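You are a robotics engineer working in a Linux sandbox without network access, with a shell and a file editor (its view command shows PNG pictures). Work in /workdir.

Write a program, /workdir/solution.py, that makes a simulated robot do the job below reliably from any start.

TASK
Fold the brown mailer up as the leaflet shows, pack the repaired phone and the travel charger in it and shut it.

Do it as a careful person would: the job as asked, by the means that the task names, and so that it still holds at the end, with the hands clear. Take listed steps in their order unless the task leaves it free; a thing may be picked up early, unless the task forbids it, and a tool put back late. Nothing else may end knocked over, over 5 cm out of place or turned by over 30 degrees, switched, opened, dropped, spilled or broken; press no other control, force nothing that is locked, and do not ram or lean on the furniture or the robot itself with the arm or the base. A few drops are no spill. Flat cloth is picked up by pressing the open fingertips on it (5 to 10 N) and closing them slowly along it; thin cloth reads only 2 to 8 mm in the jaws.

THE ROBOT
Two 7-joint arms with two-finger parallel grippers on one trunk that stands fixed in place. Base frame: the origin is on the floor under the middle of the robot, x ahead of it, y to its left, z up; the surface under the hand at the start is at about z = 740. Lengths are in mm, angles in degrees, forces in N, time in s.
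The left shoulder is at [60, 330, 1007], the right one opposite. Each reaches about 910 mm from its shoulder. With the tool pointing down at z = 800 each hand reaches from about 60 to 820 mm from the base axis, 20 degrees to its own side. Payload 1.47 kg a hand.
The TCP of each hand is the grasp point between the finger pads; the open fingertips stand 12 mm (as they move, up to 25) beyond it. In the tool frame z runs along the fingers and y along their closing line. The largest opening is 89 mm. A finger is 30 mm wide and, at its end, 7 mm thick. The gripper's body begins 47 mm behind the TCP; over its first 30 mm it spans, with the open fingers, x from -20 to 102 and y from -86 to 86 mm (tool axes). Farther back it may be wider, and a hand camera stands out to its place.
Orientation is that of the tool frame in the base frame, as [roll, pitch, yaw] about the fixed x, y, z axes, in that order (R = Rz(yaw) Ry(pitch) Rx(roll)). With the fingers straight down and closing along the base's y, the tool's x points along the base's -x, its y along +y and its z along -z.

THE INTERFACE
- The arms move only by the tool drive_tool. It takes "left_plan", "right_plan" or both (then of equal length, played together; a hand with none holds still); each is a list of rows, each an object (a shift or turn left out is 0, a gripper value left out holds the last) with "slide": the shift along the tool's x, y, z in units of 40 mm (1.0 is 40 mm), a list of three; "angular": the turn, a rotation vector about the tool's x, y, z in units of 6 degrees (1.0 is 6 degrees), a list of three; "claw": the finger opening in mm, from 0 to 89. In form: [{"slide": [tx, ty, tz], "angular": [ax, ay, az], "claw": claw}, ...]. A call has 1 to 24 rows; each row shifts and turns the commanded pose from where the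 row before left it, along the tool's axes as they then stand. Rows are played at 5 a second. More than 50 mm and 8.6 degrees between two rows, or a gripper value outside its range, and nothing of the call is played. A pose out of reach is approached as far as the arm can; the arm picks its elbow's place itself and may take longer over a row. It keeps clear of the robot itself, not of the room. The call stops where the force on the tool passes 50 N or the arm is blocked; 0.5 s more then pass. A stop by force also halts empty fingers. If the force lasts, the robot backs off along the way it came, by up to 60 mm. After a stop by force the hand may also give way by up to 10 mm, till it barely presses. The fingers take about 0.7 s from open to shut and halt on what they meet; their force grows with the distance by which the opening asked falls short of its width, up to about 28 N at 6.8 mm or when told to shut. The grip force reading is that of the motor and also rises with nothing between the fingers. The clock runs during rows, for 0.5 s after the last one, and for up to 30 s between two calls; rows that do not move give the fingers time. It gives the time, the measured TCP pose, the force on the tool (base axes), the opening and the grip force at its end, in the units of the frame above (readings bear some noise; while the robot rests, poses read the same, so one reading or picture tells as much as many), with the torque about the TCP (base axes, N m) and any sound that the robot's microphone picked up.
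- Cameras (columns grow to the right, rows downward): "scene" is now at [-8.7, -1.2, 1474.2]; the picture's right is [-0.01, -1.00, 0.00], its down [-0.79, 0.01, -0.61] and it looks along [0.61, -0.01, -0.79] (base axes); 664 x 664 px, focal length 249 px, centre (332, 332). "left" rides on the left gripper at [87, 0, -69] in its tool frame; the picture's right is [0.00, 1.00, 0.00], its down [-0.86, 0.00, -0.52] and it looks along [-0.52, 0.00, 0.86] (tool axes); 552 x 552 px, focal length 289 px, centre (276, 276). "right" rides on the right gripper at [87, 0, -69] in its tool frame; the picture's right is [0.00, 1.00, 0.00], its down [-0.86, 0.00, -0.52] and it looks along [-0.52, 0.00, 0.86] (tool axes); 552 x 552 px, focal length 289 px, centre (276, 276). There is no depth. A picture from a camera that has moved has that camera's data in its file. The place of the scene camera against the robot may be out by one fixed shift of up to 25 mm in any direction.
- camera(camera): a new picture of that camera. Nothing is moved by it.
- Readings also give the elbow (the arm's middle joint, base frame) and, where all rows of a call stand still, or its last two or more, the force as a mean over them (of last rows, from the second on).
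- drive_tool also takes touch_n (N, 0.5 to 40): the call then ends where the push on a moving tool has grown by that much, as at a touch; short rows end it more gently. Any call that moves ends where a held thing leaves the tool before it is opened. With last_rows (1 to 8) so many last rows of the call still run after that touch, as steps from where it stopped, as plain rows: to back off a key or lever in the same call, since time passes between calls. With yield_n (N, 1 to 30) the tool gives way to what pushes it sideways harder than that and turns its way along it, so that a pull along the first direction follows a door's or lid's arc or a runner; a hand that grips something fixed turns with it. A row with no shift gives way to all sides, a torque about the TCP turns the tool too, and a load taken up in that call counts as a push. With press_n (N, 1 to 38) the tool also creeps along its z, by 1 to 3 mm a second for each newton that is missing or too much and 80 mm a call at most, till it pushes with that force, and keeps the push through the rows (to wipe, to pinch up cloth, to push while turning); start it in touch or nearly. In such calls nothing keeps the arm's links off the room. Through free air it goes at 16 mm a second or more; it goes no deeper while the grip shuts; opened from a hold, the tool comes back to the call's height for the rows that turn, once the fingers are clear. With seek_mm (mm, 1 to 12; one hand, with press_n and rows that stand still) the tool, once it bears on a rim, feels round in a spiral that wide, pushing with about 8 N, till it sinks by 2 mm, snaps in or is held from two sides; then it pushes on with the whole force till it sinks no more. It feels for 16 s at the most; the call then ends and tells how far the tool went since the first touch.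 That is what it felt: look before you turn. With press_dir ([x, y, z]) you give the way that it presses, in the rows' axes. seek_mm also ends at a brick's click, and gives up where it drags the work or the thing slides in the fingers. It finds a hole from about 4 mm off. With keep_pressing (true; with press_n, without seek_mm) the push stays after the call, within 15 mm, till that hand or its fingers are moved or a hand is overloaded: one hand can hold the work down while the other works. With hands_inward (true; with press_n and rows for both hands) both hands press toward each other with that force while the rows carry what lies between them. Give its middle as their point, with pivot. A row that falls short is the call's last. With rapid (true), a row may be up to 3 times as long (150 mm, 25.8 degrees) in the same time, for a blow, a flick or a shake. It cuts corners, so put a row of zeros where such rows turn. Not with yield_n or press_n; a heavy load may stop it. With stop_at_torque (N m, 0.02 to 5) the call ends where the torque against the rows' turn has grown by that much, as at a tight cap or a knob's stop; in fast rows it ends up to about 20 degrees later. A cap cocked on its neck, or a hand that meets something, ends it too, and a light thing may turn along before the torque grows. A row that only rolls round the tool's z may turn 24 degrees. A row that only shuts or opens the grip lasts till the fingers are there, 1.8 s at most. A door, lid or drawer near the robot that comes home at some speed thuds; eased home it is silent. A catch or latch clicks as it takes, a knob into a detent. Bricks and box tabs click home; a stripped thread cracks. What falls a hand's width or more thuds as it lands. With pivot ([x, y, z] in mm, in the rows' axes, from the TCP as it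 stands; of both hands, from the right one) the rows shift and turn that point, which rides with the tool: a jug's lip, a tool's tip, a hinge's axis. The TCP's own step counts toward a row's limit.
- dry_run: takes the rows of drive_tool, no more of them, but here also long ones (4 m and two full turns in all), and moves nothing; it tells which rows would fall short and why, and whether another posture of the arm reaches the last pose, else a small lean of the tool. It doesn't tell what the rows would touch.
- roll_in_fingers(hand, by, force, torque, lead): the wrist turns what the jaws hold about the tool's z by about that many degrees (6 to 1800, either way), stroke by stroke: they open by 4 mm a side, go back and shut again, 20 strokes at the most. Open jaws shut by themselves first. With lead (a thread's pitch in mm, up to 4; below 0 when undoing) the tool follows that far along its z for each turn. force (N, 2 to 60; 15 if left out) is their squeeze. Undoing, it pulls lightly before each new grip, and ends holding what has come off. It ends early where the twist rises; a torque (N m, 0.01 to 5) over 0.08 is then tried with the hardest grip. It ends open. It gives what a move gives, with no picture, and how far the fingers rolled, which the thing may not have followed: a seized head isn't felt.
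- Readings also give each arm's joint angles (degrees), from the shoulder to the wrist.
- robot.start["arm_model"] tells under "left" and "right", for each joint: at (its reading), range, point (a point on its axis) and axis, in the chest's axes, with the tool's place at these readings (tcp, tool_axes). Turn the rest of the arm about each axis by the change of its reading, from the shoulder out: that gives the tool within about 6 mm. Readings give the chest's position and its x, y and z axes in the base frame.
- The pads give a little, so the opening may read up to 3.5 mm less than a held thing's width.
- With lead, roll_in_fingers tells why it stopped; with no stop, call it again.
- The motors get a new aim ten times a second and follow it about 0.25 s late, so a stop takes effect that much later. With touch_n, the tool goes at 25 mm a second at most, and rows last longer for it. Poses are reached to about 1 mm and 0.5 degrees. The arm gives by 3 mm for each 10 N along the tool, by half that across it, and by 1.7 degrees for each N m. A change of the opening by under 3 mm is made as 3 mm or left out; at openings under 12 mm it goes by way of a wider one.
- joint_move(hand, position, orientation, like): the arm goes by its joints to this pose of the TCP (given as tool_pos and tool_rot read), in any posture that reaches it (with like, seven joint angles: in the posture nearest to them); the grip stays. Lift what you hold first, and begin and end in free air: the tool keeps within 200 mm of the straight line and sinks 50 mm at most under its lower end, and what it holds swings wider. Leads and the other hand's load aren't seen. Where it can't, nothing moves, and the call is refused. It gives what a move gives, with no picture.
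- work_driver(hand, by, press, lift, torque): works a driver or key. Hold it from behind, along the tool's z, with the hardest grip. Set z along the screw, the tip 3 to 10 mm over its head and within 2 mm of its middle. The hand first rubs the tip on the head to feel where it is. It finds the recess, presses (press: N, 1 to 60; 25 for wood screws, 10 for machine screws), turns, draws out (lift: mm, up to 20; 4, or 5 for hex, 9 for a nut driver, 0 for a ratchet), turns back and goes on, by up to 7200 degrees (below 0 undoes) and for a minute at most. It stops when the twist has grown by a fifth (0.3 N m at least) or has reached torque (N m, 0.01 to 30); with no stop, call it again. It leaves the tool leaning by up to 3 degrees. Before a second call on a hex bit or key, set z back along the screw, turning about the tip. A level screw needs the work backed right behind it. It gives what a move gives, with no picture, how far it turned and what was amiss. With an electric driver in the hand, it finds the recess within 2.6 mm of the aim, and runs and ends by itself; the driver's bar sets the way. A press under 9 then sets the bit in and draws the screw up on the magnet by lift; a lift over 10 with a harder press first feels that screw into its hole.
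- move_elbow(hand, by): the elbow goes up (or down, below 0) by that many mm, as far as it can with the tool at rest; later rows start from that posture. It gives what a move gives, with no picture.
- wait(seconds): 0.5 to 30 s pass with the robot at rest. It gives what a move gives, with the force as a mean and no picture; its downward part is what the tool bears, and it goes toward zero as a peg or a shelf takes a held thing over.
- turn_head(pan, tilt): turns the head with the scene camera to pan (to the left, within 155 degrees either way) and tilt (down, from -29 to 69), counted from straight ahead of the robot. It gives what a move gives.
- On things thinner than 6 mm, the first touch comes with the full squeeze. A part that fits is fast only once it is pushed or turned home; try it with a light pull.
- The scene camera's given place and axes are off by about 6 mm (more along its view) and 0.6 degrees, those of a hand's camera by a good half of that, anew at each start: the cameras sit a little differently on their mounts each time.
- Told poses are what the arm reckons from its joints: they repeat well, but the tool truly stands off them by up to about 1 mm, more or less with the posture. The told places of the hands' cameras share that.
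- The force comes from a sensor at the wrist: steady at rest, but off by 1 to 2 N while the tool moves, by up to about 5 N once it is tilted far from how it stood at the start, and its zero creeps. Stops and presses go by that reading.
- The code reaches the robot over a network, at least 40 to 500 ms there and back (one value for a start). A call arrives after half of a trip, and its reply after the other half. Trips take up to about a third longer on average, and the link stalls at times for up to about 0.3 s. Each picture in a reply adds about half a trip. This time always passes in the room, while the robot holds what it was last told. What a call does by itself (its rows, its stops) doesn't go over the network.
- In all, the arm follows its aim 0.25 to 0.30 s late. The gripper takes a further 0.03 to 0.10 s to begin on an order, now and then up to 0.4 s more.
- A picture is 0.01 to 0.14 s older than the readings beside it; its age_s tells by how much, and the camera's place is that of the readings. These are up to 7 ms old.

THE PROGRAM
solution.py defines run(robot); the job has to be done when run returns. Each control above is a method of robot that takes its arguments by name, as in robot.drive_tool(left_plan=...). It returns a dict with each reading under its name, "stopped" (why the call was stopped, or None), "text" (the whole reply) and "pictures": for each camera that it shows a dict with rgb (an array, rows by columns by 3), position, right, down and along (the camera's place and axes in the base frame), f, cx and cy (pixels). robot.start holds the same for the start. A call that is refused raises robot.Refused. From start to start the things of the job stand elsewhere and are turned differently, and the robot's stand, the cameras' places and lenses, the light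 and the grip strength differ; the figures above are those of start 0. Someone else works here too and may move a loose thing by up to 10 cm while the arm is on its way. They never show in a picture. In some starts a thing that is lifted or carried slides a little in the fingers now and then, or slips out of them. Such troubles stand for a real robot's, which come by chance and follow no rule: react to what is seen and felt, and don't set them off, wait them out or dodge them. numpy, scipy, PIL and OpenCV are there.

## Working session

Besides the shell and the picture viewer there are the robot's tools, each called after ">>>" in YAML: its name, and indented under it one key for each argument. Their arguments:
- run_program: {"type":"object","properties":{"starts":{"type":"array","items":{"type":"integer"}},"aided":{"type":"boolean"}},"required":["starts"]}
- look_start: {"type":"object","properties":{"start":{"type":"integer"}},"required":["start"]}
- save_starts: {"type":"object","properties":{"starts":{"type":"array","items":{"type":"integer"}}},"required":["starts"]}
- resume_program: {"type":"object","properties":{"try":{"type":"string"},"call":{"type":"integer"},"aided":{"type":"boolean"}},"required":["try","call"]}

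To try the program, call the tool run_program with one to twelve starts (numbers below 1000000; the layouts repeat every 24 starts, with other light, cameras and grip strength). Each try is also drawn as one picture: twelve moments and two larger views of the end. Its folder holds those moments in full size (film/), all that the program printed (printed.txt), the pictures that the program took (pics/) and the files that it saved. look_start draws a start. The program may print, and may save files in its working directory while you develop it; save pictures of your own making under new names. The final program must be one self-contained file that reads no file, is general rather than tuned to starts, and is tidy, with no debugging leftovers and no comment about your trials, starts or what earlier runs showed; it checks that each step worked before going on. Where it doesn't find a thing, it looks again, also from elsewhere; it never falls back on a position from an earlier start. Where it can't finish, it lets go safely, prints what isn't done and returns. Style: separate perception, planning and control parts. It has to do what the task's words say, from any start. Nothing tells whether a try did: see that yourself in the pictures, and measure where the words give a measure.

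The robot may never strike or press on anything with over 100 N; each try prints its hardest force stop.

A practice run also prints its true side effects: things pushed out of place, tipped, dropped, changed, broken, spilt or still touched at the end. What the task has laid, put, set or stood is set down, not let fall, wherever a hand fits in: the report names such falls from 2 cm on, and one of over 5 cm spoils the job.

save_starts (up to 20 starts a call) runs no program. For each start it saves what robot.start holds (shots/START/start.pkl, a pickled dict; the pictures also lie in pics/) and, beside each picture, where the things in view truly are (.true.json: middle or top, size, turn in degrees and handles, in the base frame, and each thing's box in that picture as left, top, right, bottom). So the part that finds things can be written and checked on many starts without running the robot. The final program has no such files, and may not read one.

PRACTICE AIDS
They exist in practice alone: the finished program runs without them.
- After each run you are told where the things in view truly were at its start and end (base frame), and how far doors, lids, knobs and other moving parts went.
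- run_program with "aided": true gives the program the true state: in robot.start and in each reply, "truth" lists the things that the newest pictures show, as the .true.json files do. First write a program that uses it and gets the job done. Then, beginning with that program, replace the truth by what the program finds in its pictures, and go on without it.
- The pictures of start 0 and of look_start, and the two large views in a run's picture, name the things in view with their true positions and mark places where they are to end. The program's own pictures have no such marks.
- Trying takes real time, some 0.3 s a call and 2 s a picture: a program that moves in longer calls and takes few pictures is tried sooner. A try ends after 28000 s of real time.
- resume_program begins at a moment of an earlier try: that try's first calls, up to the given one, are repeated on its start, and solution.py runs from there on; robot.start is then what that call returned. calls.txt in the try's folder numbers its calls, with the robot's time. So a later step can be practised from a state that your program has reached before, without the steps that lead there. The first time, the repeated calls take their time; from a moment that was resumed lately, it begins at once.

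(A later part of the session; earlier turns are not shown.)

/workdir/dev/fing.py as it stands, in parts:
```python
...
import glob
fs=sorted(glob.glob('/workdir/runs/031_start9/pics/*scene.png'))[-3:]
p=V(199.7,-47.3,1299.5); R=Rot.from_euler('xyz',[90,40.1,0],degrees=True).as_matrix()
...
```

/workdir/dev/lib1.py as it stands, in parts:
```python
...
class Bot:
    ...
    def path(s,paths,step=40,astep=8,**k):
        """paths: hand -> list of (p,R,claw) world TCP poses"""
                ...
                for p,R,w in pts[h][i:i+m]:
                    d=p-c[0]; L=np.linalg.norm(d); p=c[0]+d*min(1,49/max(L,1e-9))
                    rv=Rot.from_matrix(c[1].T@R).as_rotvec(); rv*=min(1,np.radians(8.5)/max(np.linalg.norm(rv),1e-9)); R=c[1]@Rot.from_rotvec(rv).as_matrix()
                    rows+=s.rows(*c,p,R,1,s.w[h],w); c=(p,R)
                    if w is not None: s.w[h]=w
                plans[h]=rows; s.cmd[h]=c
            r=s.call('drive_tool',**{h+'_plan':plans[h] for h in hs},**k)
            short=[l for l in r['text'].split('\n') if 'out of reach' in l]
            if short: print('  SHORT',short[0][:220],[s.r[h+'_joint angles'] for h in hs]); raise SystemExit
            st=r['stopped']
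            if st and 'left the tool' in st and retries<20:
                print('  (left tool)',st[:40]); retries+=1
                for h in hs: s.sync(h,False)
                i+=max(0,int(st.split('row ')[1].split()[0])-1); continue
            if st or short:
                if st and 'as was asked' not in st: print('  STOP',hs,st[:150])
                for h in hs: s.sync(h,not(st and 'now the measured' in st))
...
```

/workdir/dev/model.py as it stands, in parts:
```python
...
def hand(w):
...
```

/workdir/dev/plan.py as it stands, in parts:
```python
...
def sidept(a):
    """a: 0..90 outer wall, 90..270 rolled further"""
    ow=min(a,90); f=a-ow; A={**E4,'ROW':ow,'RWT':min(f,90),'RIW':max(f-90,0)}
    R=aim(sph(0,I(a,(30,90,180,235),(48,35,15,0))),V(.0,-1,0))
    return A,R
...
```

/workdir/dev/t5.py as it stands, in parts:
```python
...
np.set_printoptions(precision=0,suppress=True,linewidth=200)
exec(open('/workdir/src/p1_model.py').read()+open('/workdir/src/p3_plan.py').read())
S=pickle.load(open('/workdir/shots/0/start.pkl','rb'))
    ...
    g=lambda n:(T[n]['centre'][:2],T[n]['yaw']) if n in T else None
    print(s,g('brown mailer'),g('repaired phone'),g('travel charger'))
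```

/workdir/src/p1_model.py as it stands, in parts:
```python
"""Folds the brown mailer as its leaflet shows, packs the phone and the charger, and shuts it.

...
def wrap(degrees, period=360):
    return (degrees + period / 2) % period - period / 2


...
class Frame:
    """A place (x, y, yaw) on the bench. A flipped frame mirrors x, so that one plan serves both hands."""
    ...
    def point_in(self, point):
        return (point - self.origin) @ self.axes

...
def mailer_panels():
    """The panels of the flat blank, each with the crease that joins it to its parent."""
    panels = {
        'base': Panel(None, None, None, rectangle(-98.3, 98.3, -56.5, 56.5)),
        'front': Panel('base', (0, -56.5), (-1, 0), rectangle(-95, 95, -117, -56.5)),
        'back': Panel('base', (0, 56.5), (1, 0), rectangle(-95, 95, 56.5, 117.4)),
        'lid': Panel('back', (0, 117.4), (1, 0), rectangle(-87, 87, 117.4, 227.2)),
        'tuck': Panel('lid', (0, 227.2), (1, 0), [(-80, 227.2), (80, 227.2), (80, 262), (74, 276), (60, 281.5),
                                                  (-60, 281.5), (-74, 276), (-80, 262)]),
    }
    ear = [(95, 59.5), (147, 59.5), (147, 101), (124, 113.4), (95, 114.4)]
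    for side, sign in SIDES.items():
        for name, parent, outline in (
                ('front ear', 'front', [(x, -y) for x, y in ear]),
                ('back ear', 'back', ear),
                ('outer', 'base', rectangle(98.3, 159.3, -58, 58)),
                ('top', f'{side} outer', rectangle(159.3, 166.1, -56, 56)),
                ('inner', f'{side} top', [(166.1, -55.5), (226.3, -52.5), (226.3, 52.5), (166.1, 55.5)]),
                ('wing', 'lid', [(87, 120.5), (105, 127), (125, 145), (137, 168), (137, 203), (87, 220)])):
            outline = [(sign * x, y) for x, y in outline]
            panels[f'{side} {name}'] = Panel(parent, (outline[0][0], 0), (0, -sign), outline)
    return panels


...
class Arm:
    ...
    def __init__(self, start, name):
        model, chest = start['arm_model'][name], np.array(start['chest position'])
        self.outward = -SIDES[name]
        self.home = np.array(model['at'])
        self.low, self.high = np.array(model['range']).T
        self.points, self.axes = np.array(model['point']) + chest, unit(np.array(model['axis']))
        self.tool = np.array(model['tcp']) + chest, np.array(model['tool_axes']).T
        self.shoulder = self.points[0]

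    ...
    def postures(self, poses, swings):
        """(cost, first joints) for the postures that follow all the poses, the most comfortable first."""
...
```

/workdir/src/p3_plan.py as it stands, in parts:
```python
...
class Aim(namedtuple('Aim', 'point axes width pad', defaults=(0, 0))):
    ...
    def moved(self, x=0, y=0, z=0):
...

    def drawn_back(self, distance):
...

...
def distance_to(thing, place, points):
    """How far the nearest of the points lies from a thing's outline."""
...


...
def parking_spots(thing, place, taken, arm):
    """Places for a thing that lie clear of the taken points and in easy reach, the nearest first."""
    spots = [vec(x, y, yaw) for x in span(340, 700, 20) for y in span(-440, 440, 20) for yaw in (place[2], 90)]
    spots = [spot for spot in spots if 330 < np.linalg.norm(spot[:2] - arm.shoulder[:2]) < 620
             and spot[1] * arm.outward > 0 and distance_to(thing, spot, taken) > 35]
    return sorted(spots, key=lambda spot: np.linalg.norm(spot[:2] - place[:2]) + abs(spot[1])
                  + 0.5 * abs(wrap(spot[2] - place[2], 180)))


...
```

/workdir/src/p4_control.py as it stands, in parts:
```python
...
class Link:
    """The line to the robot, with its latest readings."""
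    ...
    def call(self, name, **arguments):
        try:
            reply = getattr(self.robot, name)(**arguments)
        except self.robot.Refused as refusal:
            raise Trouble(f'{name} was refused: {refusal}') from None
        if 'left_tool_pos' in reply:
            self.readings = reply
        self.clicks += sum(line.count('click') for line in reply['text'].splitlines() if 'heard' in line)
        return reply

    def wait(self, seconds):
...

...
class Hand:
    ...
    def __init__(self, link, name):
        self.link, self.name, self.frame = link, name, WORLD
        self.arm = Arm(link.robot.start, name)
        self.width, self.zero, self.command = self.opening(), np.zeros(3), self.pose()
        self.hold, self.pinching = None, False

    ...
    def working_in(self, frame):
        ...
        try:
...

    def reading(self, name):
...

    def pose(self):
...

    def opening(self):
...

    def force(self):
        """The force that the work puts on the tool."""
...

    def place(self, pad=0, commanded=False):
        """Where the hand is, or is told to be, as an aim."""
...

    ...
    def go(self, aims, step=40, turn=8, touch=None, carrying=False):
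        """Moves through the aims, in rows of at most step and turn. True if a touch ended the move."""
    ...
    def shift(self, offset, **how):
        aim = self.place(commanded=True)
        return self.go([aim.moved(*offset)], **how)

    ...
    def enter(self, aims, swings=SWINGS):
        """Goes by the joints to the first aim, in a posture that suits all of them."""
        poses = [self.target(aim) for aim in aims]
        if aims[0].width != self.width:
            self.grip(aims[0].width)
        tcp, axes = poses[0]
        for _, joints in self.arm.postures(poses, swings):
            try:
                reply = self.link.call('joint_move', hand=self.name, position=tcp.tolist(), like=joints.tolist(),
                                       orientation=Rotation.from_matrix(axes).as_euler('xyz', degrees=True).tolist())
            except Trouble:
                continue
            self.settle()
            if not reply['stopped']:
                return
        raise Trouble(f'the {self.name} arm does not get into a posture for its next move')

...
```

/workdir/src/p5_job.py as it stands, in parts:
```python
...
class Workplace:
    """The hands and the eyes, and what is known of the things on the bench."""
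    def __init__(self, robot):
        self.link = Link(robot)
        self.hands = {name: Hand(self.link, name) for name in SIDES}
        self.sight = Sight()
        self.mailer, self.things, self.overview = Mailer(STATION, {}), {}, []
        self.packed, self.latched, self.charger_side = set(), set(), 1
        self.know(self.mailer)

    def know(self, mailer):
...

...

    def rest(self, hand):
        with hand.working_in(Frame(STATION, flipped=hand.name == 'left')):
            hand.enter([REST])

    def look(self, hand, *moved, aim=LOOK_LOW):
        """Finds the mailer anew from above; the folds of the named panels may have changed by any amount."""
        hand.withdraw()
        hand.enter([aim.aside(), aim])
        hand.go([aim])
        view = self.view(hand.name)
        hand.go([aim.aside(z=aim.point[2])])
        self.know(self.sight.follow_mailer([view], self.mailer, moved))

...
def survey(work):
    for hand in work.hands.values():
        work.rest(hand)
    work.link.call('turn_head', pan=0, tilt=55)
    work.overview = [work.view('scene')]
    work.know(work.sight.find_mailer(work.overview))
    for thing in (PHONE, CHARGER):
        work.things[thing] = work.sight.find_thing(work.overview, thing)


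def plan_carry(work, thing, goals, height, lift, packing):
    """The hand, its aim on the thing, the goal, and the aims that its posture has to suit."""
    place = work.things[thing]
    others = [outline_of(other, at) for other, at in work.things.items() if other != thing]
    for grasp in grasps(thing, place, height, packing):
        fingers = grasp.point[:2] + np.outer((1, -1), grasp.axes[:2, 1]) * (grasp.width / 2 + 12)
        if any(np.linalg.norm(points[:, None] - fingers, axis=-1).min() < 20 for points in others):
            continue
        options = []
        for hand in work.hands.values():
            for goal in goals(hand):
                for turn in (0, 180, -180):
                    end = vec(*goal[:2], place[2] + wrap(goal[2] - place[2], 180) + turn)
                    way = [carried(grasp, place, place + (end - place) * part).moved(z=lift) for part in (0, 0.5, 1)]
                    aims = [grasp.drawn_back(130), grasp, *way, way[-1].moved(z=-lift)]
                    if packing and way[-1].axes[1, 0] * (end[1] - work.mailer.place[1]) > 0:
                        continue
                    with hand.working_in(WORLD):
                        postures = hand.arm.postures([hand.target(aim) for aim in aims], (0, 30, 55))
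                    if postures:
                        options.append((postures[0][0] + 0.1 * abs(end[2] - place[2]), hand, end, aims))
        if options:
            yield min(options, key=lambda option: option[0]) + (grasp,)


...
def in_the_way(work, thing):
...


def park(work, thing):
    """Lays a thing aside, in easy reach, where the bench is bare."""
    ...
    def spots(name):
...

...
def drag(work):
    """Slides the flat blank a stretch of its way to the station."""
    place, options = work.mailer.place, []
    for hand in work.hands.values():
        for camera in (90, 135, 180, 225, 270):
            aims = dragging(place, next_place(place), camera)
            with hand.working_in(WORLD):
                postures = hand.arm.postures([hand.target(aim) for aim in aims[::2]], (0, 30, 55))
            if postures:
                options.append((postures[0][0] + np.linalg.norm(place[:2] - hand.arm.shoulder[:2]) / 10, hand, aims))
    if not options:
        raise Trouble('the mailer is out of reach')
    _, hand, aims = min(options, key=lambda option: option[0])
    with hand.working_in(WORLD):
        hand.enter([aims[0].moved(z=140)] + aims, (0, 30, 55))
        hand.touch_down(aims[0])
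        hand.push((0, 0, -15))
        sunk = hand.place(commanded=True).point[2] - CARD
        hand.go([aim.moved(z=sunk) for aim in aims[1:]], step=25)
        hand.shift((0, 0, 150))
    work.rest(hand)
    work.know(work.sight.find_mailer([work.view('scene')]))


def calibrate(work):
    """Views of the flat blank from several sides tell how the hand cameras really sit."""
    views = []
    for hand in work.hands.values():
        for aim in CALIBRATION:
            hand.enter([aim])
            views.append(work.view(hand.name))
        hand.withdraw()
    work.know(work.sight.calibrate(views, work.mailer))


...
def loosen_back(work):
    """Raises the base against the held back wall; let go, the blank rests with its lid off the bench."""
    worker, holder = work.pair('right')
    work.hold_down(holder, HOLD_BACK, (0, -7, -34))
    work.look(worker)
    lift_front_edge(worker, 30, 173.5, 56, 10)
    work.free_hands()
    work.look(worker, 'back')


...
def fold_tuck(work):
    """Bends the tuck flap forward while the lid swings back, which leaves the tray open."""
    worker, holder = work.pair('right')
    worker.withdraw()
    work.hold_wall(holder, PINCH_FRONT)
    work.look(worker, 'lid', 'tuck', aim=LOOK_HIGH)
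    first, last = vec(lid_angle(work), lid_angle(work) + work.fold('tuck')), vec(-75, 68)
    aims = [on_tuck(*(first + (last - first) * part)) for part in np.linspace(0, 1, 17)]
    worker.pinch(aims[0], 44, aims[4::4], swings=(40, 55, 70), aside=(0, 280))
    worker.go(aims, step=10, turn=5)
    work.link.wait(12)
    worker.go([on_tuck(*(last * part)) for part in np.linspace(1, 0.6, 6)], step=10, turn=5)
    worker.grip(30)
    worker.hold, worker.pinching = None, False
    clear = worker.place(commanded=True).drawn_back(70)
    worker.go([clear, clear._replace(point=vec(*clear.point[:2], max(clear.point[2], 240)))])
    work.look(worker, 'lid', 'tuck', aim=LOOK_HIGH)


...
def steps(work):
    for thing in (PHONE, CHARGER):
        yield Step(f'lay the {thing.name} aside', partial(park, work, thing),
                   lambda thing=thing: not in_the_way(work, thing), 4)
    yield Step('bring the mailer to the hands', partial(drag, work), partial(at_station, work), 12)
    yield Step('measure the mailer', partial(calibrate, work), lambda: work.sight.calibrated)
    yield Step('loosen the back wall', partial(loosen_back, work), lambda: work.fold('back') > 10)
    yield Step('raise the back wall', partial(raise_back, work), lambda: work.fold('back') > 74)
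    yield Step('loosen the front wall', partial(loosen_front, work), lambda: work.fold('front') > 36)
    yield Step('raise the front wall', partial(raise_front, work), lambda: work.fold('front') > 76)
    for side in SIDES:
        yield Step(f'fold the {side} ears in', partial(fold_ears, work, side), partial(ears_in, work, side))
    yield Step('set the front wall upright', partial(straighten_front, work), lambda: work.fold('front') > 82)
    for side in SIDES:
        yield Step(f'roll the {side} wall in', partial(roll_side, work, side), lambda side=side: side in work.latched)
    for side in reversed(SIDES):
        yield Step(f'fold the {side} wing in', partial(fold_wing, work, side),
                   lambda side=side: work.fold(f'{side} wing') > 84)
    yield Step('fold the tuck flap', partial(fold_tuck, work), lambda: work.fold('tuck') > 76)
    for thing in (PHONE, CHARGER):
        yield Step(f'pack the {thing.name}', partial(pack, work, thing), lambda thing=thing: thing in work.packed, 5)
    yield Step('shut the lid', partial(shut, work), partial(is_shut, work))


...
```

```bash
cd /workdir; cat > dev/drive.py <<'EOF'
"""Development driver: runs the parts in src with logging, optional truth instead of vision, and resumable states."""
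import os,sys,pickle,time,types,traceback,numpy as np
np.set_printoptions(precision=1,suppress=True,linewidth=220)
PARTS=['p1_model','p2_sight','p3_plan','p4_control','p5_job']
def source(): return ''.join(open(f'/workdir/src/{p}.py').read() for p in PARTS if os.path.exists(f'/workdir/src/{p}.py'))
def load():
    M=types.ModuleType('sol'); sys.modules['sol']=M
    for p in PARTS:
        f=f'/workdir/src/{p}.py'
        if os.path.exists(f): exec(compile(open(f).read(),f,'exec'),M.__dict__)
    return M
NAMES={'front':'front wall','back':'back wall','lid':'lid','tuck':'tuck flap'}
for s in('left','right'):
    NAMES.update({f'{s} {k}':f'{s} {v}' for k,v in {'front ear':'front ear','back ear':'back ear','outer':'outer wall','top':'wall top','inner':'inner wall','wing':'lid wing'}.items()})
THING={'phone':'repaired phone','charger':'travel charger'}
AB=lambda n:''.join(w[0] for w in n.split()).upper()
def true_mailer(T): m=T['brown mailer']; return np.array([*m['centre'][:2],m['yaw']],float),{k:T[v]['now'] for k,v in NAMES.items() if v in T}
def true_thing(T,name): t=T[THING[name]]; return np.array([*t['centre'][:2],t['yaw']],float)
class Stop(BaseException): pass
def run(robot,truth=True,resume=None,until=None,patch=None,skip=(),record=True):
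    M=load(); T={}; log=open('log.txt','w',buffering=1); t0=time.time(); S=types.SimpleNamespace(n=0,shown={},work=None,rec=0,step='')
    def upd(r):
        for t in r.get('truth') or []: T[t['name'].replace('brown mailer ','')]=t
    upd(robot.start)
    def changes():
        if 'brown mailer' not in T or S.work is None: return ''
        p,f=true_mailer(T); q=S.work.mailer.place; d=M.Frame(q).point_in(np.r_[p[:2],740])[:2]; dy=M.wrap(p[2]-q[2])
        now={AB(k):round(v) for k,v in f.items()}; now['box']=f'({d[0]:.0f},{d[1]:.0f},{dy:.0f})'; now['tilt']=T['brown mailer']['tilt']
        for n in THING:
            if THING[n] in T: t=T[THING[n]]; now[n]=f"({t['centre'][0]:.0f},{t['centre'][1]:.0f},{t['centre'][2]-740:.0f},{t['yaw']:.0f},t{t['tilt']})"
        out=' '.join(f'{k}={v}' for k,v in now.items() if S.shown.get(k,0)!=v); S.shown=now; return out
    call=M.Link.call
    def logged(self,name,**k):
        try: r=call(self,name,**k)
        except M.Trouble as e: log.write(f'   {e}\n'[:300]); raise
        S.n+=1; upd(r); hs=[h for h in('left','right') if h+'_plan' in k or k.get('hand')==h]; where=''
        fr=[f for f in traceback.extract_stack() if f.filename.endswith('p5_job.py')]
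        if S.work:
            for h in hs:
                H=S.work.hands[h]; where+=f' {h[0]}{H.place().point} w{H.opening():.0f} F{H.force()}'
                if name=='joint_move': where+=f' q{H.reading("joint angles").round().astype(int)}'
        extra=[l[:160] for l in r['text'].split('\n') if 'heard' in l or 'out of reach' in l]+([r['stopped'][:130]] if r.get('stopped') else [])
        log.write(f"{S.n} t{self.readings['time_s']:.0f} {fr[-1].name if fr else ''}:{fr[-1].lineno if fr else ''} {name[:5]}{where} {changes()} {' | '.join(extra)}\n")
        return r
    M.Link.call=logged
    if not hasattr(M,'View'): M.View=lambda camera,picture,hands,*a: (camera,picture,hands)
    view=M.Workplace.view
    def viewed(self,camera):
        v=view(self,camera); S.last=S.__dict__.get('last',[])[-7:]+[(v,dict(camera=camera,picture=S.pic,hands={n:(*h.pose(),h.opening()) for n,h in self.hands.items()},
            joints={n:h.reading('joint angles') for n,h in self.hands.items()},truth=dict(T),call=S.n))]
        return v
    M.Workplace.view=viewed
    pic=M.Link.picture
    def pictured(self,c): S.pic=pic(self,c); return S.pic
    M.Link.picture=pictured
    def plain(a):
        if isinstance(a,M.Mailer): return ('Mailer',a.place,dict(a.folds))
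        if isinstance(a,M.Thing): return ('Thing',a.name)
        if isinstance(a,dict): return {plain(k):plain(v) for k,v in a.items()}
        return a
    class TrueSight:
        calibrated=False
        def follow_mailer(s,views,mailer,moved): p,f=true_mailer(T); return M.Mailer(p,{**mailer.folds,**f})
        def find_mailer(s,views,*a): return M.Mailer(*true_mailer(T))
        def calibrate(s,views,mailer): s.calibrated=True; return M.Mailer(*true_mailer(T))
        def find_thing(s,views,thing,near=None,*a):
            p=true_thing(T,thing.name)
            if near is not None: p[2]=near[2]+M.wrap(p[2]-near[2],180)
            return p
        def is_bare(s,views,thing,spot,things): return -330<spot[1]<380
    if truth: M.Sight=TrueSight
    def wrapped(name,f):
        def g(self,views,*a,**k):
            data=[d for v in views for w,d in S.last if w is v]; t=time.time(); res=None
            try: res=f(self,views,*a,**k); return res
            finally:
                if record and data:
                    S.rec+=1; pickle.dump(dict(name=name,views=data,args=[plain(x) for x in a],step=S.step,result=plain(res)),open(f'look_{S.rec:03d}.pkl','wb'))
                msg=''
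                if isinstance(res,M.Mailer):
                    msg=f'{res.place} '+' '.join(f'{AB(k)}={v:.0f}' for k,v in res.folds.items() if abs(v)>3)
                    if T and not truth:
                        p,fo=true_mailer(T); e=res.place-p; e[2]=M.wrap(e[2]); msg+=f' ERR {e} '+' '.join(f'{AB(k)}{res.folds.get(k,0)-v:+.0f}' for k,v in fo.items() if abs(res.folds.get(k,0)-v)>3)
                elif isinstance(res,np.ndarray) and isinstance(a[0],M.Thing):
                    msg=f'{a[0].name} {res}'
                    if THING[a[0].name] in T and not truth: e=res[:3]-true_thing(T,a[0].name); e[2]=M.wrap(e[2],180); msg+=f' ERR {e}'
                else: msg=str(res)
                log.write(f'   SEEN {S.rec} {name} {msg} ({time.time()-t:.1f}s)\n')
        return g
    for name in('follow_mailer','find_mailer','calibrate','find_thing','held_thing','packed_thing'):
        if hasattr(M.Sight,name): setattr(M.Sight,name,wrapped(name,getattr(M.Sight,name)))
    init=M.Workplace.__init__
    def inited(self,robot): init(self,robot); S.work=self
    M.Workplace.__init__=inited
    def save(work,tag):
        holds={id(v):k for k,v in M.__dict__.items() if isinstance(v,M.Aim)}
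        st=dict(T=T,n=S.n,step=S.step,model={k:S.model[k] for k in('arm_model','chest position')},
                work={k:v for k,v in work.__dict__.items() if k not in('link','hands','sight','overview')},sight=work.sight.__dict__,overview=work.overview,
                hands={n:dict(width=h.width,zero=h.zero,command=h.command,pinching=h.pinching,hold=holds.get(id(h.hold),h.hold)) for n,h in work.hands.items()})
        pickle.dump(st,open(f'state_{S.n}.pkl','wb'))
    carry_out=M.carry_out
    def carried_out(work,step):
        if step.words==until: raise Stop
        if step.words in skip or (S.skipping and step.words!=S.skipping): return True
        S.skipping=None; S.step=step.words
        def do():
            save(work,step.words); log.write(f'=== {step.words} (resume at {S.n})\n'); n,t=S.n,time.time()
            try: step.do()
            finally: print(f'{n} {step.words} {time.time()-t:.0f}s:',' '.join(f'{AB(k)}={v:.0f}' for k,v in work.mailer.folds.items() if abs(v-S.folds.get(k,0))>3)); S.folds=dict(work.mailer.folds)
        return carry_out(work,step._replace(do=do))
    M.carry_out=carried_out; S.skipping=None; S.folds={}; S.model=robot.start
    if resume:
        st=pickle.load(open('/workdir/runs/'+resume,'rb')); T.update(st['T']); S.n=st['n']; S.skipping=st['step']; S.model=st['model']
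        if 'left_tool_pos' not in robot.start: robot.start.update(robot.wait(seconds=.5)); S.n+=1
        robot.start.update(st['model'])
        def restore(work):
            work.__dict__.update(st['work']); work.sight.__dict__.update(st['sight']); work.overview=st['overview']; work.know(work.mailer); S.folds=dict(work.mailer.folds)
            for n,d in st['hands'].items():
                work.hands[n].__dict__.update(d)
                if isinstance(d['hold'],str): work.hands[n].hold=getattr(M,d['hold'])
        M.survey=restore
    S.T=T; S.log=log
    if patch: patch(M,S)
    try: M.run(robot)
    except Stop: pass
    print(f'{S.n} calls, {time.time()-t0:.0f} s')
EOF
cat > solution.py <<'EOF'
import sys; sys.path.insert(0,'/workdir/dev')
import drive
def run(robot): drive.run(robot,until='loosen the back wall')
EOF
cat > dev/t6.py <<'EOF'
import drive,pickle,json,time,numpy as np
M=drive.load()
class R: pass
for s in range(24):
    r=R(); r.start=pickle.load(open(f'/workdir/shots/{s}/start.pkl','rb')); M.Sight=lambda:R()
    T={t['name']:t for f in('scene','left','right') for t in json.load(open(f'/workdir/shots/{s}/pics/000_{f}.true.json'))['things']}
    w=M.Workplace(r); w.know(M.Mailer(drive.true_mailer(T)[0],{})); w.things={t:drive.true_thing(T,t.name) for t in(M.PHONE,M.CHARGER)}
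    w.sight.is_bare=lambda v,t,spot,th:-330<spot[1]<380; w.rest=lambda h:0; out=[]; t0=time.time()
    def carry(work,thing,goals):
        P=list(M.islice(M.plan_carry(work,thing,goals,4,30,False),2))
        if not P: out.append('NONE'); return
        c,h,g,a,gr=min(P,key=lambda p:p[0]); out.append(f'{thing.name} {h.name} {work.things[thing]}->{g} c{c:.0f} lean{np.degrees(np.arccos(-gr.axes[2,2])):.0f} w{gr.width}'); work.things[thing]=g
    M.carry=carry
    for t in(M.PHONE,M.CHARGER):
        if M.in_the_way(w,t): M.park(w,t)
    print(s,' ; '.join(out),f'{time.time()-t0:.1f}s')
EOF
cd dev; python3 t6.py
```

```text
0 phone right [ 510. -195.  122.]->[ 500. -300.  122.] c4 lean0 w49 0.8s
1 phone right [464. -83. -96.]->[ 600. -240.  -96.] c4 lean0 w49 ; charger right [ 638. -163.   82.]->[ 600. -320.   82.] c4 lean0 w38 1.5s
2 phone right [ 485. -219.  -79.]->[ 600. -220.  -79.] c4 lean0 w49 ; charger right [681. -76. -15.]->[ 660. -320.  -15.] c4 lean0 w38 1.9s
3 phone right [509. -77. -32.]->[ 580. -240.  -32.] c4 lean0 w49 ; charger right [723. 188.  41.]->[ 660. -300.   41.] c16 lean32 w52 5.4s
4 phone right [ 668. -153.   25.]->[ 660. -200.   90.] c10 lean0 w49 ; charger right [ 818. -129. -115.]->[ 640. -280. -270.] c24 lean18 w38 4.0s
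5 phone right [ 718. -128.  142.]->[ 660. -200.   90.] c9 lean0 w49 ; charger right [526.  -1. -27.]->[ 540. -280.  -27.] c4 lean0 w38 1.5s
6 phone right [ 682. -110.  -14.]->[ 660. -240.  -14.] c4 lean0 w49 ; charger left [ 586. -128.  127.]->[660. 360. 127.] c4 lean0 w38 1.8s
7 phone right [ 558. -204.  -59.]->[ 600. -240.  -59.] c4 lean0 w49 ; charger right [534. -80.  42.]->[ 500. -300.   42.] c4 lean0 w38 1.5s
8 phone right [458. -85. -96.]->[ 600. -220.  -96.] c4 lean0 w49 ; charger right [ 714. -131.   28.]->[ 660. -320.   28.] c4 lean0 w38 1.5s
9 phone right [ 728. -282.  112.]->[ 660. -260.  112.] c4 lean0 w49 ; charger right [ 763. -177.  -32.]->[ 540. -300.  -32.] c4 lean18 w52 4.5s
10 phone right [ 514. -142.  -24.]->[ 580. -240.  -24.] c4 lean0 w49 ; charger right [747. -53. -27.]->[ 660. -260.  -27.] c4 lean18 w52 2.7s
11 phone right [ 495. -155.  116.]->[ 600. -220.  116.] c4 lean0 w49 ; charger right [ 727. -194.    8.]->[ 660. -300.    8.] c4 lean0 w38 1.5s
12 phone right [ 699. -265.   -5.]->[ 660. -240.   -5.] c4 lean0 w49 ; charger right [714. -73. -22.]->[ 560. -240.  -22.] c4 lean0 w38 1.6s
13 charger right [ 741. -281.   93.]->[ 660. -200.   93.] c4 lean0 w38 1.2s
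14 phone right [ 523. -145.  114.]->[ 540. -280.  114.] c4 lean0 w49 0.8s
15 phone right [ 648. -198.  149.]->[ 640. -200.   90.] c10 lean0 w49 0.8s
16 phone right [ 494. -167.   52.]->[ 600. -240.   52.] c4 lean0 w49 ; charger right [ 646. -129. -176.]->[ 520. -300. -176.] c4 lean0 w38 1.6s
17 phone right [668.  -3. -71.]->[ 660. -200.  -71.] c4 lean0 w49 ; charger right [ 791. -143.   -4.]->[ 660. -300.   -4.] c4 lean18 w52 4.0s
18 phone right [ 702. -280.  -57.]->[ 660. -240.  -57.] c4 lean0 w49 ; charger right [ 662. -112.   51.]->[ 540. -280.   51.] c4 lean0 w38 1.6s
19 phone right [ 443. -127. -176.]->[ 580. -240. -176.] c4 lean0 w49 ; charger right [693. -82.  12.]->[ 660. -200.   12.] c4 lean0 w38 1.6s
20 phone right [ 584. -138.  101.]->[ 660. -200.  101.] c4 lean0 w49 0.8s
21 phone left [ 597. -118. -150.]->[ 660.  320. -150.] c4 lean0 w49 ; charger right [ 696. -123.  169.]->[ 620. -200.  169.] c4 lean0 w38 2.2s
22 charger right [ 747. -335.  -50.]->[ 560. -260.  -50.] c4 lean0 w38 1.2s
23 phone right [ 535. -122.  -58.]->[ 640. -200.  -90.] c7 lean0 w49 ; charger right [ 734. -118.   59.]->[ 660. -280.   90.] c7 lean0 w38 2.0s
```

```bash
cd /workdir; python3 - <<'EOF'
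p=open('src/p5_job.py').read()
p=p.replace("options.append((postures[0][0] + 0.1 * abs(end[2] - place[2]), hand, end, aims))","options.append((postures[0][0] + 0.1 * np.linalg.norm(end - place), hand, end, aims))")
open('src/p5_job.py','w').write(p)
p=open('src/p3_plan.py').read()
p=p.replace("distance_to(thing, spot, taken) > 35","distance_to(thing, spot, taken) > 42")
open('src/p3_plan.py','w').write(p)
EOF
cd dev; python3 t6.py | cut -c1-170 | grep -E "left|NONE"
```

```text
(no output)
```

>>> run_program:
  starts: [3,2]
  aided: true

```text
start 3: the program crashed; ended at 21 s after 8 calls; force stops 0; side effects: none; picture: runs/058_start3/film.png
truly, at the start (base frame, mm): brown mailer middle [529.0, 218.0, 741.0], turned 60.0 degrees; repaired phone middle [509.0, -77.0, 748.0], turned -32.0 degrees; brown mailer inside top [526.0, 220.0, 743.0], turned 60.0 degrees; travel charger middle [723.0, 188.0, 750.0], turned 41.0 degrees; brown mailer right lid wing middle [434.0, 399.0, 741.0], turned to 0.0 degrees (shut 90.0, open 0.0); brown mailer right back ear middle [515.0, 364.0, 741.0], turned to 0.0 degrees (shut 90.0, open 0.0); brown mailer lid middle [380.0, 304.0, 741.0], turned to -0.0 degrees (shut 90.0, open 0.0); brown mailer back wall middle [454.0, 261.0, 741.0], turned to -0.0 degrees (shut 90.0, open 0.0); brown mailer tuck flap middle [309.0, 345.0, 741.0], turned to -0.0 degrees (shut 90.0, open 0.0); brown mailer right outer wall middle [594.0, 330.0, 741.0], turned to -0.0 degrees (shut 90.0, open 0.0); brown mailer right wall top middle [611.0, 359.0, 741.0], turned to 0.0 degrees (shut 90.0, open 0.0); brown mailer right inner wall middle [627.0, 388.0, 741.0], turned to 0.0 degrees (shut 90.0, open 0.0); brown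 mailer left inner wall middle [432.0, 48.0, 741.0], turned to 0.0 degrees (shut 90.0, open 0.0); brown mailer left lid wing middle [325.0, 209.0, 741.0], turned to 0.0 degrees (shut 90.0, open 0.0); brown mailer left wall top middle [448.0, 77.0, 741.0], turned to 0.0 degrees (shut 90.0, open 0.0); brown mailer right front ear middle [663.0, 279.0, 741.0], turned to -0.0 degrees (shut 90.0, open 0.0)
truly, at the end (base frame, mm): brown mailer middle [529.0, 218.0, 741.0], turned 60.0 degrees; repaired phone middle [509.0, -77.0, 748.0], turned -32.0 degrees; brown mailer inside top [526.0, 220.0, 743.0], turned 60.0 degrees; travel charger middle [723.0, 188.0, 750.0], turned 41.0 degrees; brown mailer right lid wing middle [434.0, 399.0, 741.0], turned to 0.0 degrees (shut 90.0, open 0.0); brown mailer tuck flap middle [309.0, 345.0, 741.0], turned to -0.0 degrees (shut 90.0, open 0.0); brown mailer left front ear middle [544.0, 71.0, 741.0], turned to -0.0 degrees (shut 90.0, open 0.0); brown mailer lid middle [380.0, 304.0, 741.0], turned to -0.0 degrees (shut 90.0, open 0.0); brown mailer front wall middle [605.0, 175.0, 741.0], turned to 0.0 degrees (shut 90.0, open 0.0); brown mailer right back ear middle [515.0, 364.0, 741.0], turned to 0.0 degrees (shut 90.0, open 0.0); brown mailer left outer wall middle [465.0, 106.0, 741.0], turned to -0.0 degrees (shut 90.0, open 0.0); brown mailer back wall middle [454.0, 261.0, 741.0], turned to -0.0 degrees (shut 90.0, open 0.0); brown mailer left wall top middle [448.0, 77.0, 741.0], turned to 0.0 degrees (shut 90.0, open 0.0); brown mailer left inner wall middle [432.0, 48.0, 741.0], turned to 0.0 degrees (shut 90.0, open 0.0); brown mailer left lid wing middle [325.0, 209.0, 741.0], turned to 0.0 degrees (shut 90.0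, open 0.0); brown mailer right front ear middle [663.0, 279.0, 741.0], turned to -0.0 degrees (shut 90.0, open 0.0)
truly, parts that move: brown mailer right lid wing turns from 90 (shut) to 0 (open) degrees: 0 at the start, 0 to 0 on the way, 0 at the end; brown mailer right back ear turns from 90 (shut) to 0 (open) degrees: 0 at the start, 0 to 0 on the way, 0 at the end; brown mailer lid turns from 90 (shut) to 0 (open) degrees: -0 at the start, -0 to -0 on the way, -0 at the end; brown mailer back wall turns from 90 (shut) to 0 (open) degrees: -0 at the start, -0 to -0 on the way, -0 at the end; brown mailer tuck flap turns from 90 (shut) to 0 (open) degrees: -0 at the start, -0 to -0 on the way, -0 at the end; brown mailer right outer wall turns from 90 (shut) to 0 (open) degrees: -0 at the start, -0 to -0 on the way, -0 at the end; brown mailer right wall top turns from 90 (shut) to 0 (open) degrees: 0 at the start, 0 to 0 on the way, 0 at the end; brown mailer right inner wall turns from 90 (shut) to 0 (open) degrees: 0 at the start, 0 to 0 on the way, 0 at the end
s).
Traceback (most recent call last):
  File "/workdir/src/p5_job.py", line 466, in carry_out
    step.do()
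    ~~~~~~~^^
  File "/workdir/dev/drive.py", line 108, in do
    try: step.do()
         ~~~~~~~^^
  File "/workdir/src/p5_job.py", line 158, in park
    work.rest(carry(work, thing, lambda hand: spots(hand.name)))
              ~~~~~^^^^^^^^^^^^^^^^^^^^^^^^^^^^^^^^^^^^^^^^^^^^
  File "/workdir/src/p5_job.py", line 107, in carry
    hand.withdraw()
    ~~~~~~~~~~~~~^^
  File "/workdir/src/p4_control.py", line 211, in withdraw
    self.go([back, above, out, out.moved(y=np.clip(y, -50, 20) - y)])
    ~~~~~~~^^^^^^^^^^^^^^^^^^^^^^^^^^^^^^^^^^^^^^^^^^^^^^^^^^^^^^^^^^
  File "/workdir/src/p4_control.py", line 120, in go
    raise Trouble(f'the {self.name} hand was stopped: {stopped or short}')
sol.Trouble: the right hand was stopped: right hand out of reach, approached as far as the arm can: row 16 (row 16: the arm is stretched; short by 5.0 mm and 0.0 degrees)

During handling of the above exception, another exception occurred:

Traceback (most recent call last):
  File "solution.py", line 3, in run
    def run(robot): drive.run(robot,until='loosen the back wall')
                    ~~~~~~~~~^^^^^^^^^^^^^^^^^^^^^^^^^^^^^^^^^^^^
  File "/workdir/dev/drive.py", line 124, in run
    try: M.run(robot)
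         ~~~~~^^^^^^^
  File "/workdir/src/p5_job.py", line 477, in run
    while todo and carry_out(work, todo[0]):
                   ~~~~~~~~~^^^^^^^^^^^^^^^
  File "/workdir/dev/drive.py", line 110, in carried_out
    return carry_out(work,step._replace(do=do))
  File "/workdir/src/p5_job.py", line 469, in carry_out
    work.free_hands()
    ~~~~~~~~~~~~~~~^^
  File "/workdir/src/p5_job.py", line 58, in free_hands
    hand.withdraw()
    ~~~~~~~~~~~~~^^
  File "/workdir/src/p4_control.py", line 211, in withdraw
    self.go([back, above, out, out.moved(y=np.clip(y, -50, 20) - y)])
    ~~~~~~~^^^^^^^^^^^^^^^^^^^^^^^^^^^^^^^^^^^^^^^^^^^^^^^^^^^^^^^^^^
  File "/workdir/src/p4_control.py", line 120, in go
    raise Trouble(f'the {self.name} hand was stopped: {stopped or short}')
sol.Trouble: the right hand was stopped: right hand out of reach, approached as far as the arm can: row 3 (row 3: the arm is stretched; short by 38.0 mm and 0.0 degrees)

start 2: the program crashed; ended at 19 s after 8 calls; force stops 0; side effects: none; picture: runs/058_start2/film.png
truly, at the start (base frame, mm): brown mailer middle [570.0, 177.0, 741.0], turned 158.0 degrees; repaired phone middle [485.0, -219.0, 748.0], turned -79.0 degrees; brown mailer inside top [568.0, 173.0, 743.0], turned 158.0 degrees; travel charger middle [681.0, -76.0, 750.0], turned -15.0 degrees; brown mailer right front ear middle [490.0, 301.0, 741.0], turned to -0.0 degrees (shut 90.0, open 0.0); brown mailer right wall top middle [418.0, 237.0, 741.0], turned to 0.0 degrees (shut 90.0, open 0.0); brown mailer right outer wall middle [450.0, 224.0, 741.0], turned to -0.0 degrees (shut 90.0, open 0.0); brown mailer right inner wall middle [387.0, 249.0, 741.0], turned to 0.0 degrees (shut 90.0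, open 0.0); brown mailer front wall middle [602.0, 258.0, 741.0], turned to 0.0 degrees (shut 90.0, open 0.0); brown mailer right back ear middle [427.0, 141.0, 741.0], turned to 0.0 degrees (shut 90.0, open 0.0); brown mailer back wall middle [538.0, 96.0, 741.0], turned to -0.0 degrees (shut 90.0, open 0.0); brown mailer right lid wing middle [404.0, 56.0, 741.0], turned to 0.0 degrees (shut 90.0, open 0.0); brown mailer left front ear middle [713.0, 213.0, 741.0], turned to -0.0 degrees (shut 90.0, open 0.0); brown mailer tuck flap middle [476.0, -59.0, 741.0], turned to -0.0 degrees (shut 90.0, open 0.0); brown mailer left outer wall middle [690.0, 130.0, 741.0], turned to -0.0 degrees (shut 90.0, open 0.0); brown mailer lid middle [506.0, 17.0, 741.0], turned to -0.0 degrees (shut 90.0, open 0.0)
truly, at the end (base frame, mm): brown mailer middle [570.0, 177.0, 741.0], turned 158.0 degrees; repaired phone middle [485.0, -219.0, 748.0], turned -79.0 degrees; brown mailer inside top [568.0, 173.0, 743.0], turned 158.0 degrees; travel charger middle [681.0, -76.0, 750.0], turned -15.0 degrees; brown mailer right inner wall middle [387.0, 249.0, 741.0], turned to 0.0 degrees (shut 90.0, open 0.0); brown mailer right front ear middle [490.0, 301.0, 741.0], turned to -0.0 degrees (shut 90.0, open 0.0); brown mailer right wall top middle [418.0, 237.0, 741.0], turned to 0.0 degrees (shut 90.0, open 0.0); brown mailer right outer wall middle [450.0, 224.0, 741.0], turned to -0.0 degrees (shut 90.0, open 0.0); key sheet middle [533.0, 600.0, 756.0], turned -93.0 degrees; brown mailer right back ear middle [427.0, 141.0, 741.0], turned to 0.0 degrees (shut 90.0, open 0.0); camera module middle [601.0, 564.0, 758.0], turned -90.0 degrees; brown mailer front wall middle [602.0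, 258.0, 741.0], turned to 0.0 degrees (shut 90.0, open 0.0); shield can middle [601.0, 612.0, 754.0], turned -86.0 degrees; display module middle [533.0, 692.0, 755.0], turned -87.0 degrees; brown mailer right lid wing middle [404.0, 56.0, 741.0], turned to 0.0 degrees (shut 90.0, open 0.0); torch lamp middle [661.0, 596.0, 756.0], turned -90.0 degrees
truly, parts that move: brown mailer right front ear turns from 90 (shut) to 0 (open) degrees: -0 at the start, -0 to -0 on the way, -0 at the end; brown mailer right wall top turns from 90 (shut) to 0 (open) degrees: 0 at the start, 0 to 0 on the way, 0 at the end; brown mailer right outer wall turns from 90 (shut) to 0 (open) degrees: -0 at the start, -0 to -0 on the way, -0 at the end; brown mailer right inner wall turns from 90 (shut) to 0 (open) degrees: 0 at the start, 0 to 0 on the way, 0 at the end; brown mailer front wall turns from 90 (shut) to 0 (open) degrees: 0 at the start, 0 to 0 on the way, 0 at the end; brown mailer right back ear turns from 90 (shut) to 0 (open) degrees: 0 at the start, 0 to 0 on the way, 0 at the end; brown mailer back wall turns from 90 (shut) to 0 (open) degrees: -0 at the start, -0 to -0 on the way, -0 at the end; brown mailer right lid wing turns from 90 (shut) to 0 (open) degrees: 0 at the start, 0 to 0 on the way, 0 at the end
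ll last):
  File "/workdir/src/p5_job.py", line 466, in carry_out
    step.do()
    ~~~~~~~^^
  File "/workdir/dev/drive.py", line 108, in do
    try: step.do()
         ~~~~~~~^^
  File "/workdir/src/p5_job.py", line 158, in park
    work.rest(carry(work, thing, lambda hand: spots(hand.name)))
              ~~~~~^^^^^^^^^^^^^^^^^^^^^^^^^^^^^^^^^^^^^^^^^^^^
  File "/workdir/src/p5_job.py", line 107, in carry
    hand.withdraw()
    ~~~~~~~~~~~~~^^
  File "/workdir/src/p4_control.py", line 211, in withdraw
    self.go([back, above, out, out.moved(y=np.clip(y, -50, 20) - y)])
    ~~~~~~~^^^^^^^^^^^^^^^^^^^^^^^^^^^^^^^^^^^^^^^^^^^^^^^^^^^^^^^^^^
  File "/workdir/src/p4_control.py", line 120, in go
    raise Trouble(f'the {self.name} hand was stopped: {stopped or short}')
sol.Trouble: the right hand was stopped: right hand out of reach, approached as far as the arm can: row 7 (row 7: the arm would meet the robot's body; short by 35.0 mm and 0.0 degrees)

During handling of the above exception, another exception occurred:

Traceback (most recent call last):
  File "solution.py", line 3, in run
    def run(robot): drive.run(robot,until='loosen the back wall')
                    ~~~~~~~~~^^^^^^^^^^^^^^^^^^^^^^^^^^^^^^^^^^^^
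  File "/workdir/dev/drive.py", line 124, in run
    try: M.run(robot)
         ~~~~~^^^^^^^
  File "/workdir/src/p5_job.py", line 477, in run
    while todo and carry_out(work, todo[0]):
                   ~~~~~~~~~^^^^^^^^^^^^^^^
  File "/workdir/dev/drive.py", line 110, in carried_out
    return carry_out(work,step._replace(do=do))
  File "/workdir/src/p5_job.py", line 469, in carry_out
    work.free_hands()
    ~~~~~~~~~~~~~~~^^
  File "/workdir/src/p5_job.py", line 58, in free_hands
    hand.withdraw()
    ~~~~~~~~~~~~~^^
  File "/workdir/src/p4_control.py", line 211, in withdraw
    self.go([back, above, out, out.moved(y=np.clip(y, -50, 20) - y)])
    ~~~~~~~^^^^^^^^^^^^^^^^^^^^^^^^^^^^^^^^^^^^^^^^^^^^^^^^^^^^^^^^^^
  File "/workdir/src/p4_control.py", line 120, in go
    raise Trouble(f'the {self.name} hand was stopped: {stopped or short}')
sol.Trouble: the right hand was stopped: right hand out of reach, approached as far as the arm can: row 3 (row 3: the arm would meet the robot's body; short by 12.0 mm and 0.0 degrees)
```

```bash
cd /workdir; python3 - <<'EOF'
p=open('src/p4_control.py').read()
p=p.replace('''        self.link, self.name, self.frame = link, name, WORLD
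''','''        self.link, self.name = link, name
        self.frame = self.home = Frame(STATION, flipped=name == 'left')
''')
old=p[p.index("        aim = self.place(commanded=True)\n        if aim.point[0] < 255"):]
new='''        with self.working_in(self.home):
            aim = self.place(commanded=True)
            if aim.point[0] < 235 or aim.point[2] < 140:
                back = aim.drawn_back(80) if aim.point[2] < 140 else aim
                above = back.moved(z=max(0, 150 - back.point[2]))
                out = above.moved(x=max(0, 260 - back.point[0]))
                self.go([back, above, out, out.moved(y=np.clip(back.point[1], -50, 20) - back.point[1])])

    def rest(self):
        """Goes out of the head camera's view of the bench."""
        with self.working_in(self.home):
            self.enter([REST])
'''
p=p.replace(old,new)
open('src/p4_control.py','w').write(p)
p=open('src/p5_job.py').read()
p=p.replace('''    def rest(self, hand):
        with hand.working_in(Frame(STATION, flipped=hand.name == 'left')):
            hand.enter([REST])

''','')
p=p.replace("work.rest(hand)","hand.rest()").replace("work.rest(carry(work, thing, lambda hand: spots(hand.name)))","carry(work, thing, lambda hand: spots(hand.name)).rest()")
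p=p.replace("        self.know(self.mailer)\n","")
open('src/p5_job.py','w').write(p)
EOF
python3 -m pyflakes --version; which ruff flake8 pylint
```

```text
python3.13: No module named pyflakes
which: no ruff in (/usr/local/sbin:/usr/local/bin:/usr/sbin:/usr/bin:/sbin:/bin)
which: no flake8 in (/usr/local/sbin:/usr/local/bin:/usr/sbin:/usr/bin:/sbin:/bin)
which: no pylint in (/usr/local/sbin:/usr/local/bin:/usr/sbin:/usr/bin:/sbin:/bin)
```

>>> run_program:
  starts: [3]
  aided: true

```text
start 3: the program ran to its end; ended at 297 s after 154 calls; force stops 0; side effects: none; picture: runs/059_start3/film.png
truly, at the start (base frame, mm): brown mailer middle [529.0, 218.0, 741.0], turned 60.0 degrees; repaired phone middle [509.0, -77.0, 748.0], turned -32.0 degrees; brown mailer inside top [526.0, 220.0, 743.0], turned 60.0 degrees; travel charger middle [723.0, 188.0, 750.0], turned 41.0 degrees; brown mailer right lid wing middle [434.0, 399.0, 741.0], turned to 0.0 degrees (shut 90.0, open 0.0); brown mailer right back ear middle [515.0, 364.0, 741.0], turned to 0.0 degrees (shut 90.0, open 0.0); brown mailer lid middle [380.0, 304.0, 741.0], turned to -0.0 degrees (shut 90.0, open 0.0); brown mailer back wall middle [454.0, 261.0, 741.0], turned to -0.0 degrees (shut 90.0, open 0.0); brown mailer tuck flap middle [309.0, 345.0, 741.0], turned to -0.0 degrees (shut 90.0, open 0.0); brown mailer right outer wall middle [594.0, 330.0, 741.0], turned to -0.0 degrees (shut 90.0, open 0.0); brown mailer right wall top middle [611.0, 359.0, 741.0], turned to 0.0 degrees (shut 90.0, open 0.0); brown mailer right inner wall middle [627.0, 388.0, 741.0], turned to 0.0 degrees (shut 90.0, open 0.0); brown mailer left inner wall middle [432.0, 48.0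, 741.0], turned to 0.0 degrees (shut 90.0, open 0.0); brown mailer left lid wing middle [325.0, 209.0, 741.0], turned to 0.0 degrees (shut 90.0, open 0.0); brown mailer left wall top middle [448.0, 77.0, 741.0], turned to 0.0 degrees (shut 90.0, open 0.0); brown mailer right front ear middle [663.0, 279.0, 741.0], turned to -0.0 degrees (shut 90.0, open 0.0)
truly, at the end (base frame, mm): brown mailer middle [497.0, 91.0, 742.0], turned 43.0 degrees; repaired phone middle [580.0, -241.0, 748.0], turned -32.0 degrees; brown mailer inside top [494.0, 94.0, 743.0], turned 43.0 degrees; travel charger middle [660.0, -302.0, 750.0], turned -90.0 degrees; brown mailer tuck flap middle [323.0, 277.0, 742.0], turned to 0.0 degrees (shut 90.0, open 0.0); brown mailer right lid wing middle [459.0, 292.0, 742.0], turned to 0.1 degrees (shut 90.0, open 0.0); brown mailer lid middle [379.0, 217.0, 742.0], turned to 0.0 degrees (shut 90.0, open 0.0); brown mailer right back ear middle [526.0, 235.0, 742.0], turned to 0.1 degrees (shut 90.0, open 0.0); brown mailer back wall middle [437.0, 155.0, 742.0], turned to -0.0 degrees (shut 90.0, open 0.0); brown mailer left lid wing middle [298.0, 143.0, 742.0], turned to 0.0 degrees (shut 90.0, open 0.0); brown mailer right outer wall middle [591.0, 179.0, 742.0], turned to 0.0 degrees (shut 90.0, open 0.0); brown mailer right wall top middle [616.0, 202.0, 742.0], turned to -0.0 degrees (shut 90.0, open 0.0); brown mailer left back ear middle [350.0, 72.0, 742.0], turned to 0.1 degrees (shut 90.0, open 0.0); brown mailer right inner wall middle [640.0, 225.0, 742.0], turned to 0.0 degrees (shut 90.0, open 0.0); key sheet middle [533.0, 700.0, 756.0], turned -93.0 degrees; camera module middle [601.0, 664.0, 758.0], turned -90.0 degrees
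truly, parts that move: brown mailer right lid wing turns from 90 (shut) to 0 (open) degrees: 0 at the start, 0 to 0.1 on the way, 0.1 at the end; brown mailer right back ear turns from 90 (shut) to 0 (open) degrees: 0 at the start, 0 to 0.1 on the way, 0.1 at the end; brown mailer lid turns from 90 (shut) to 0 (open) degrees: -0 at the start, -0 to -0 on the way, 0 at the end; brown mailer back wall turns from 90 (shut) to 0 (open) degrees: -0 at the start, -0 to -0 on the way, -0 at the end; brown mailer tuck flap turns from 90 (shut) to 0 (open) degrees: -0 at the start, -0 to -0 on the way, 0 at the end; brown mailer right outer wall turns from 90 (shut) to 0 (open) degrees: -0 at the start, -0 to -0 on the way, 0 at the end; brown mailer right wall top turns from 90 (shut) to 0 (open) degrees: 0 at the start, 0 to 0 on the way, -0 at the end; brown mailer right inner wall turns from 90 (shut) to 0 (open) degrees: 0 at the start, 0 to 0 on the way, 0 at the end
6 lay the phone aside 12s: 
18 lay the charger aside 22s: 
30 bring the mailer to the hands 12s: 
40 bring the mailer to the hands 15s: 
51 bring the mailer to the hands 17s: 
60 bring the mailer to the hands 16s: 
71 bring the mailer to the hands 17s: 
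82 bring the mailer to the hands 18s: 
92 bring the mailer to the hands 17s: 
102 bring the mailer to the hands 17s: 
112 bring the mailer to the hands 17s: 
123 bring the mailer to the hands 17s: 
133 bring the mailer to the hands 11s: 
144 bring the mailer to the hands 16s: 
Not done: bring the mailer to the hands; measure the mailer; loosen the back wall; raise the back wall; loosen the front wall; raise the front wall; fold the right ears in; fold the left ears in; set the front wall upright; roll the right wall in; roll the left wall in; fold the left wing in; fold the right wing in; fold the tuck flap; pack the phone; pack the charger; shut the lid.
154 calls, 230 s
```

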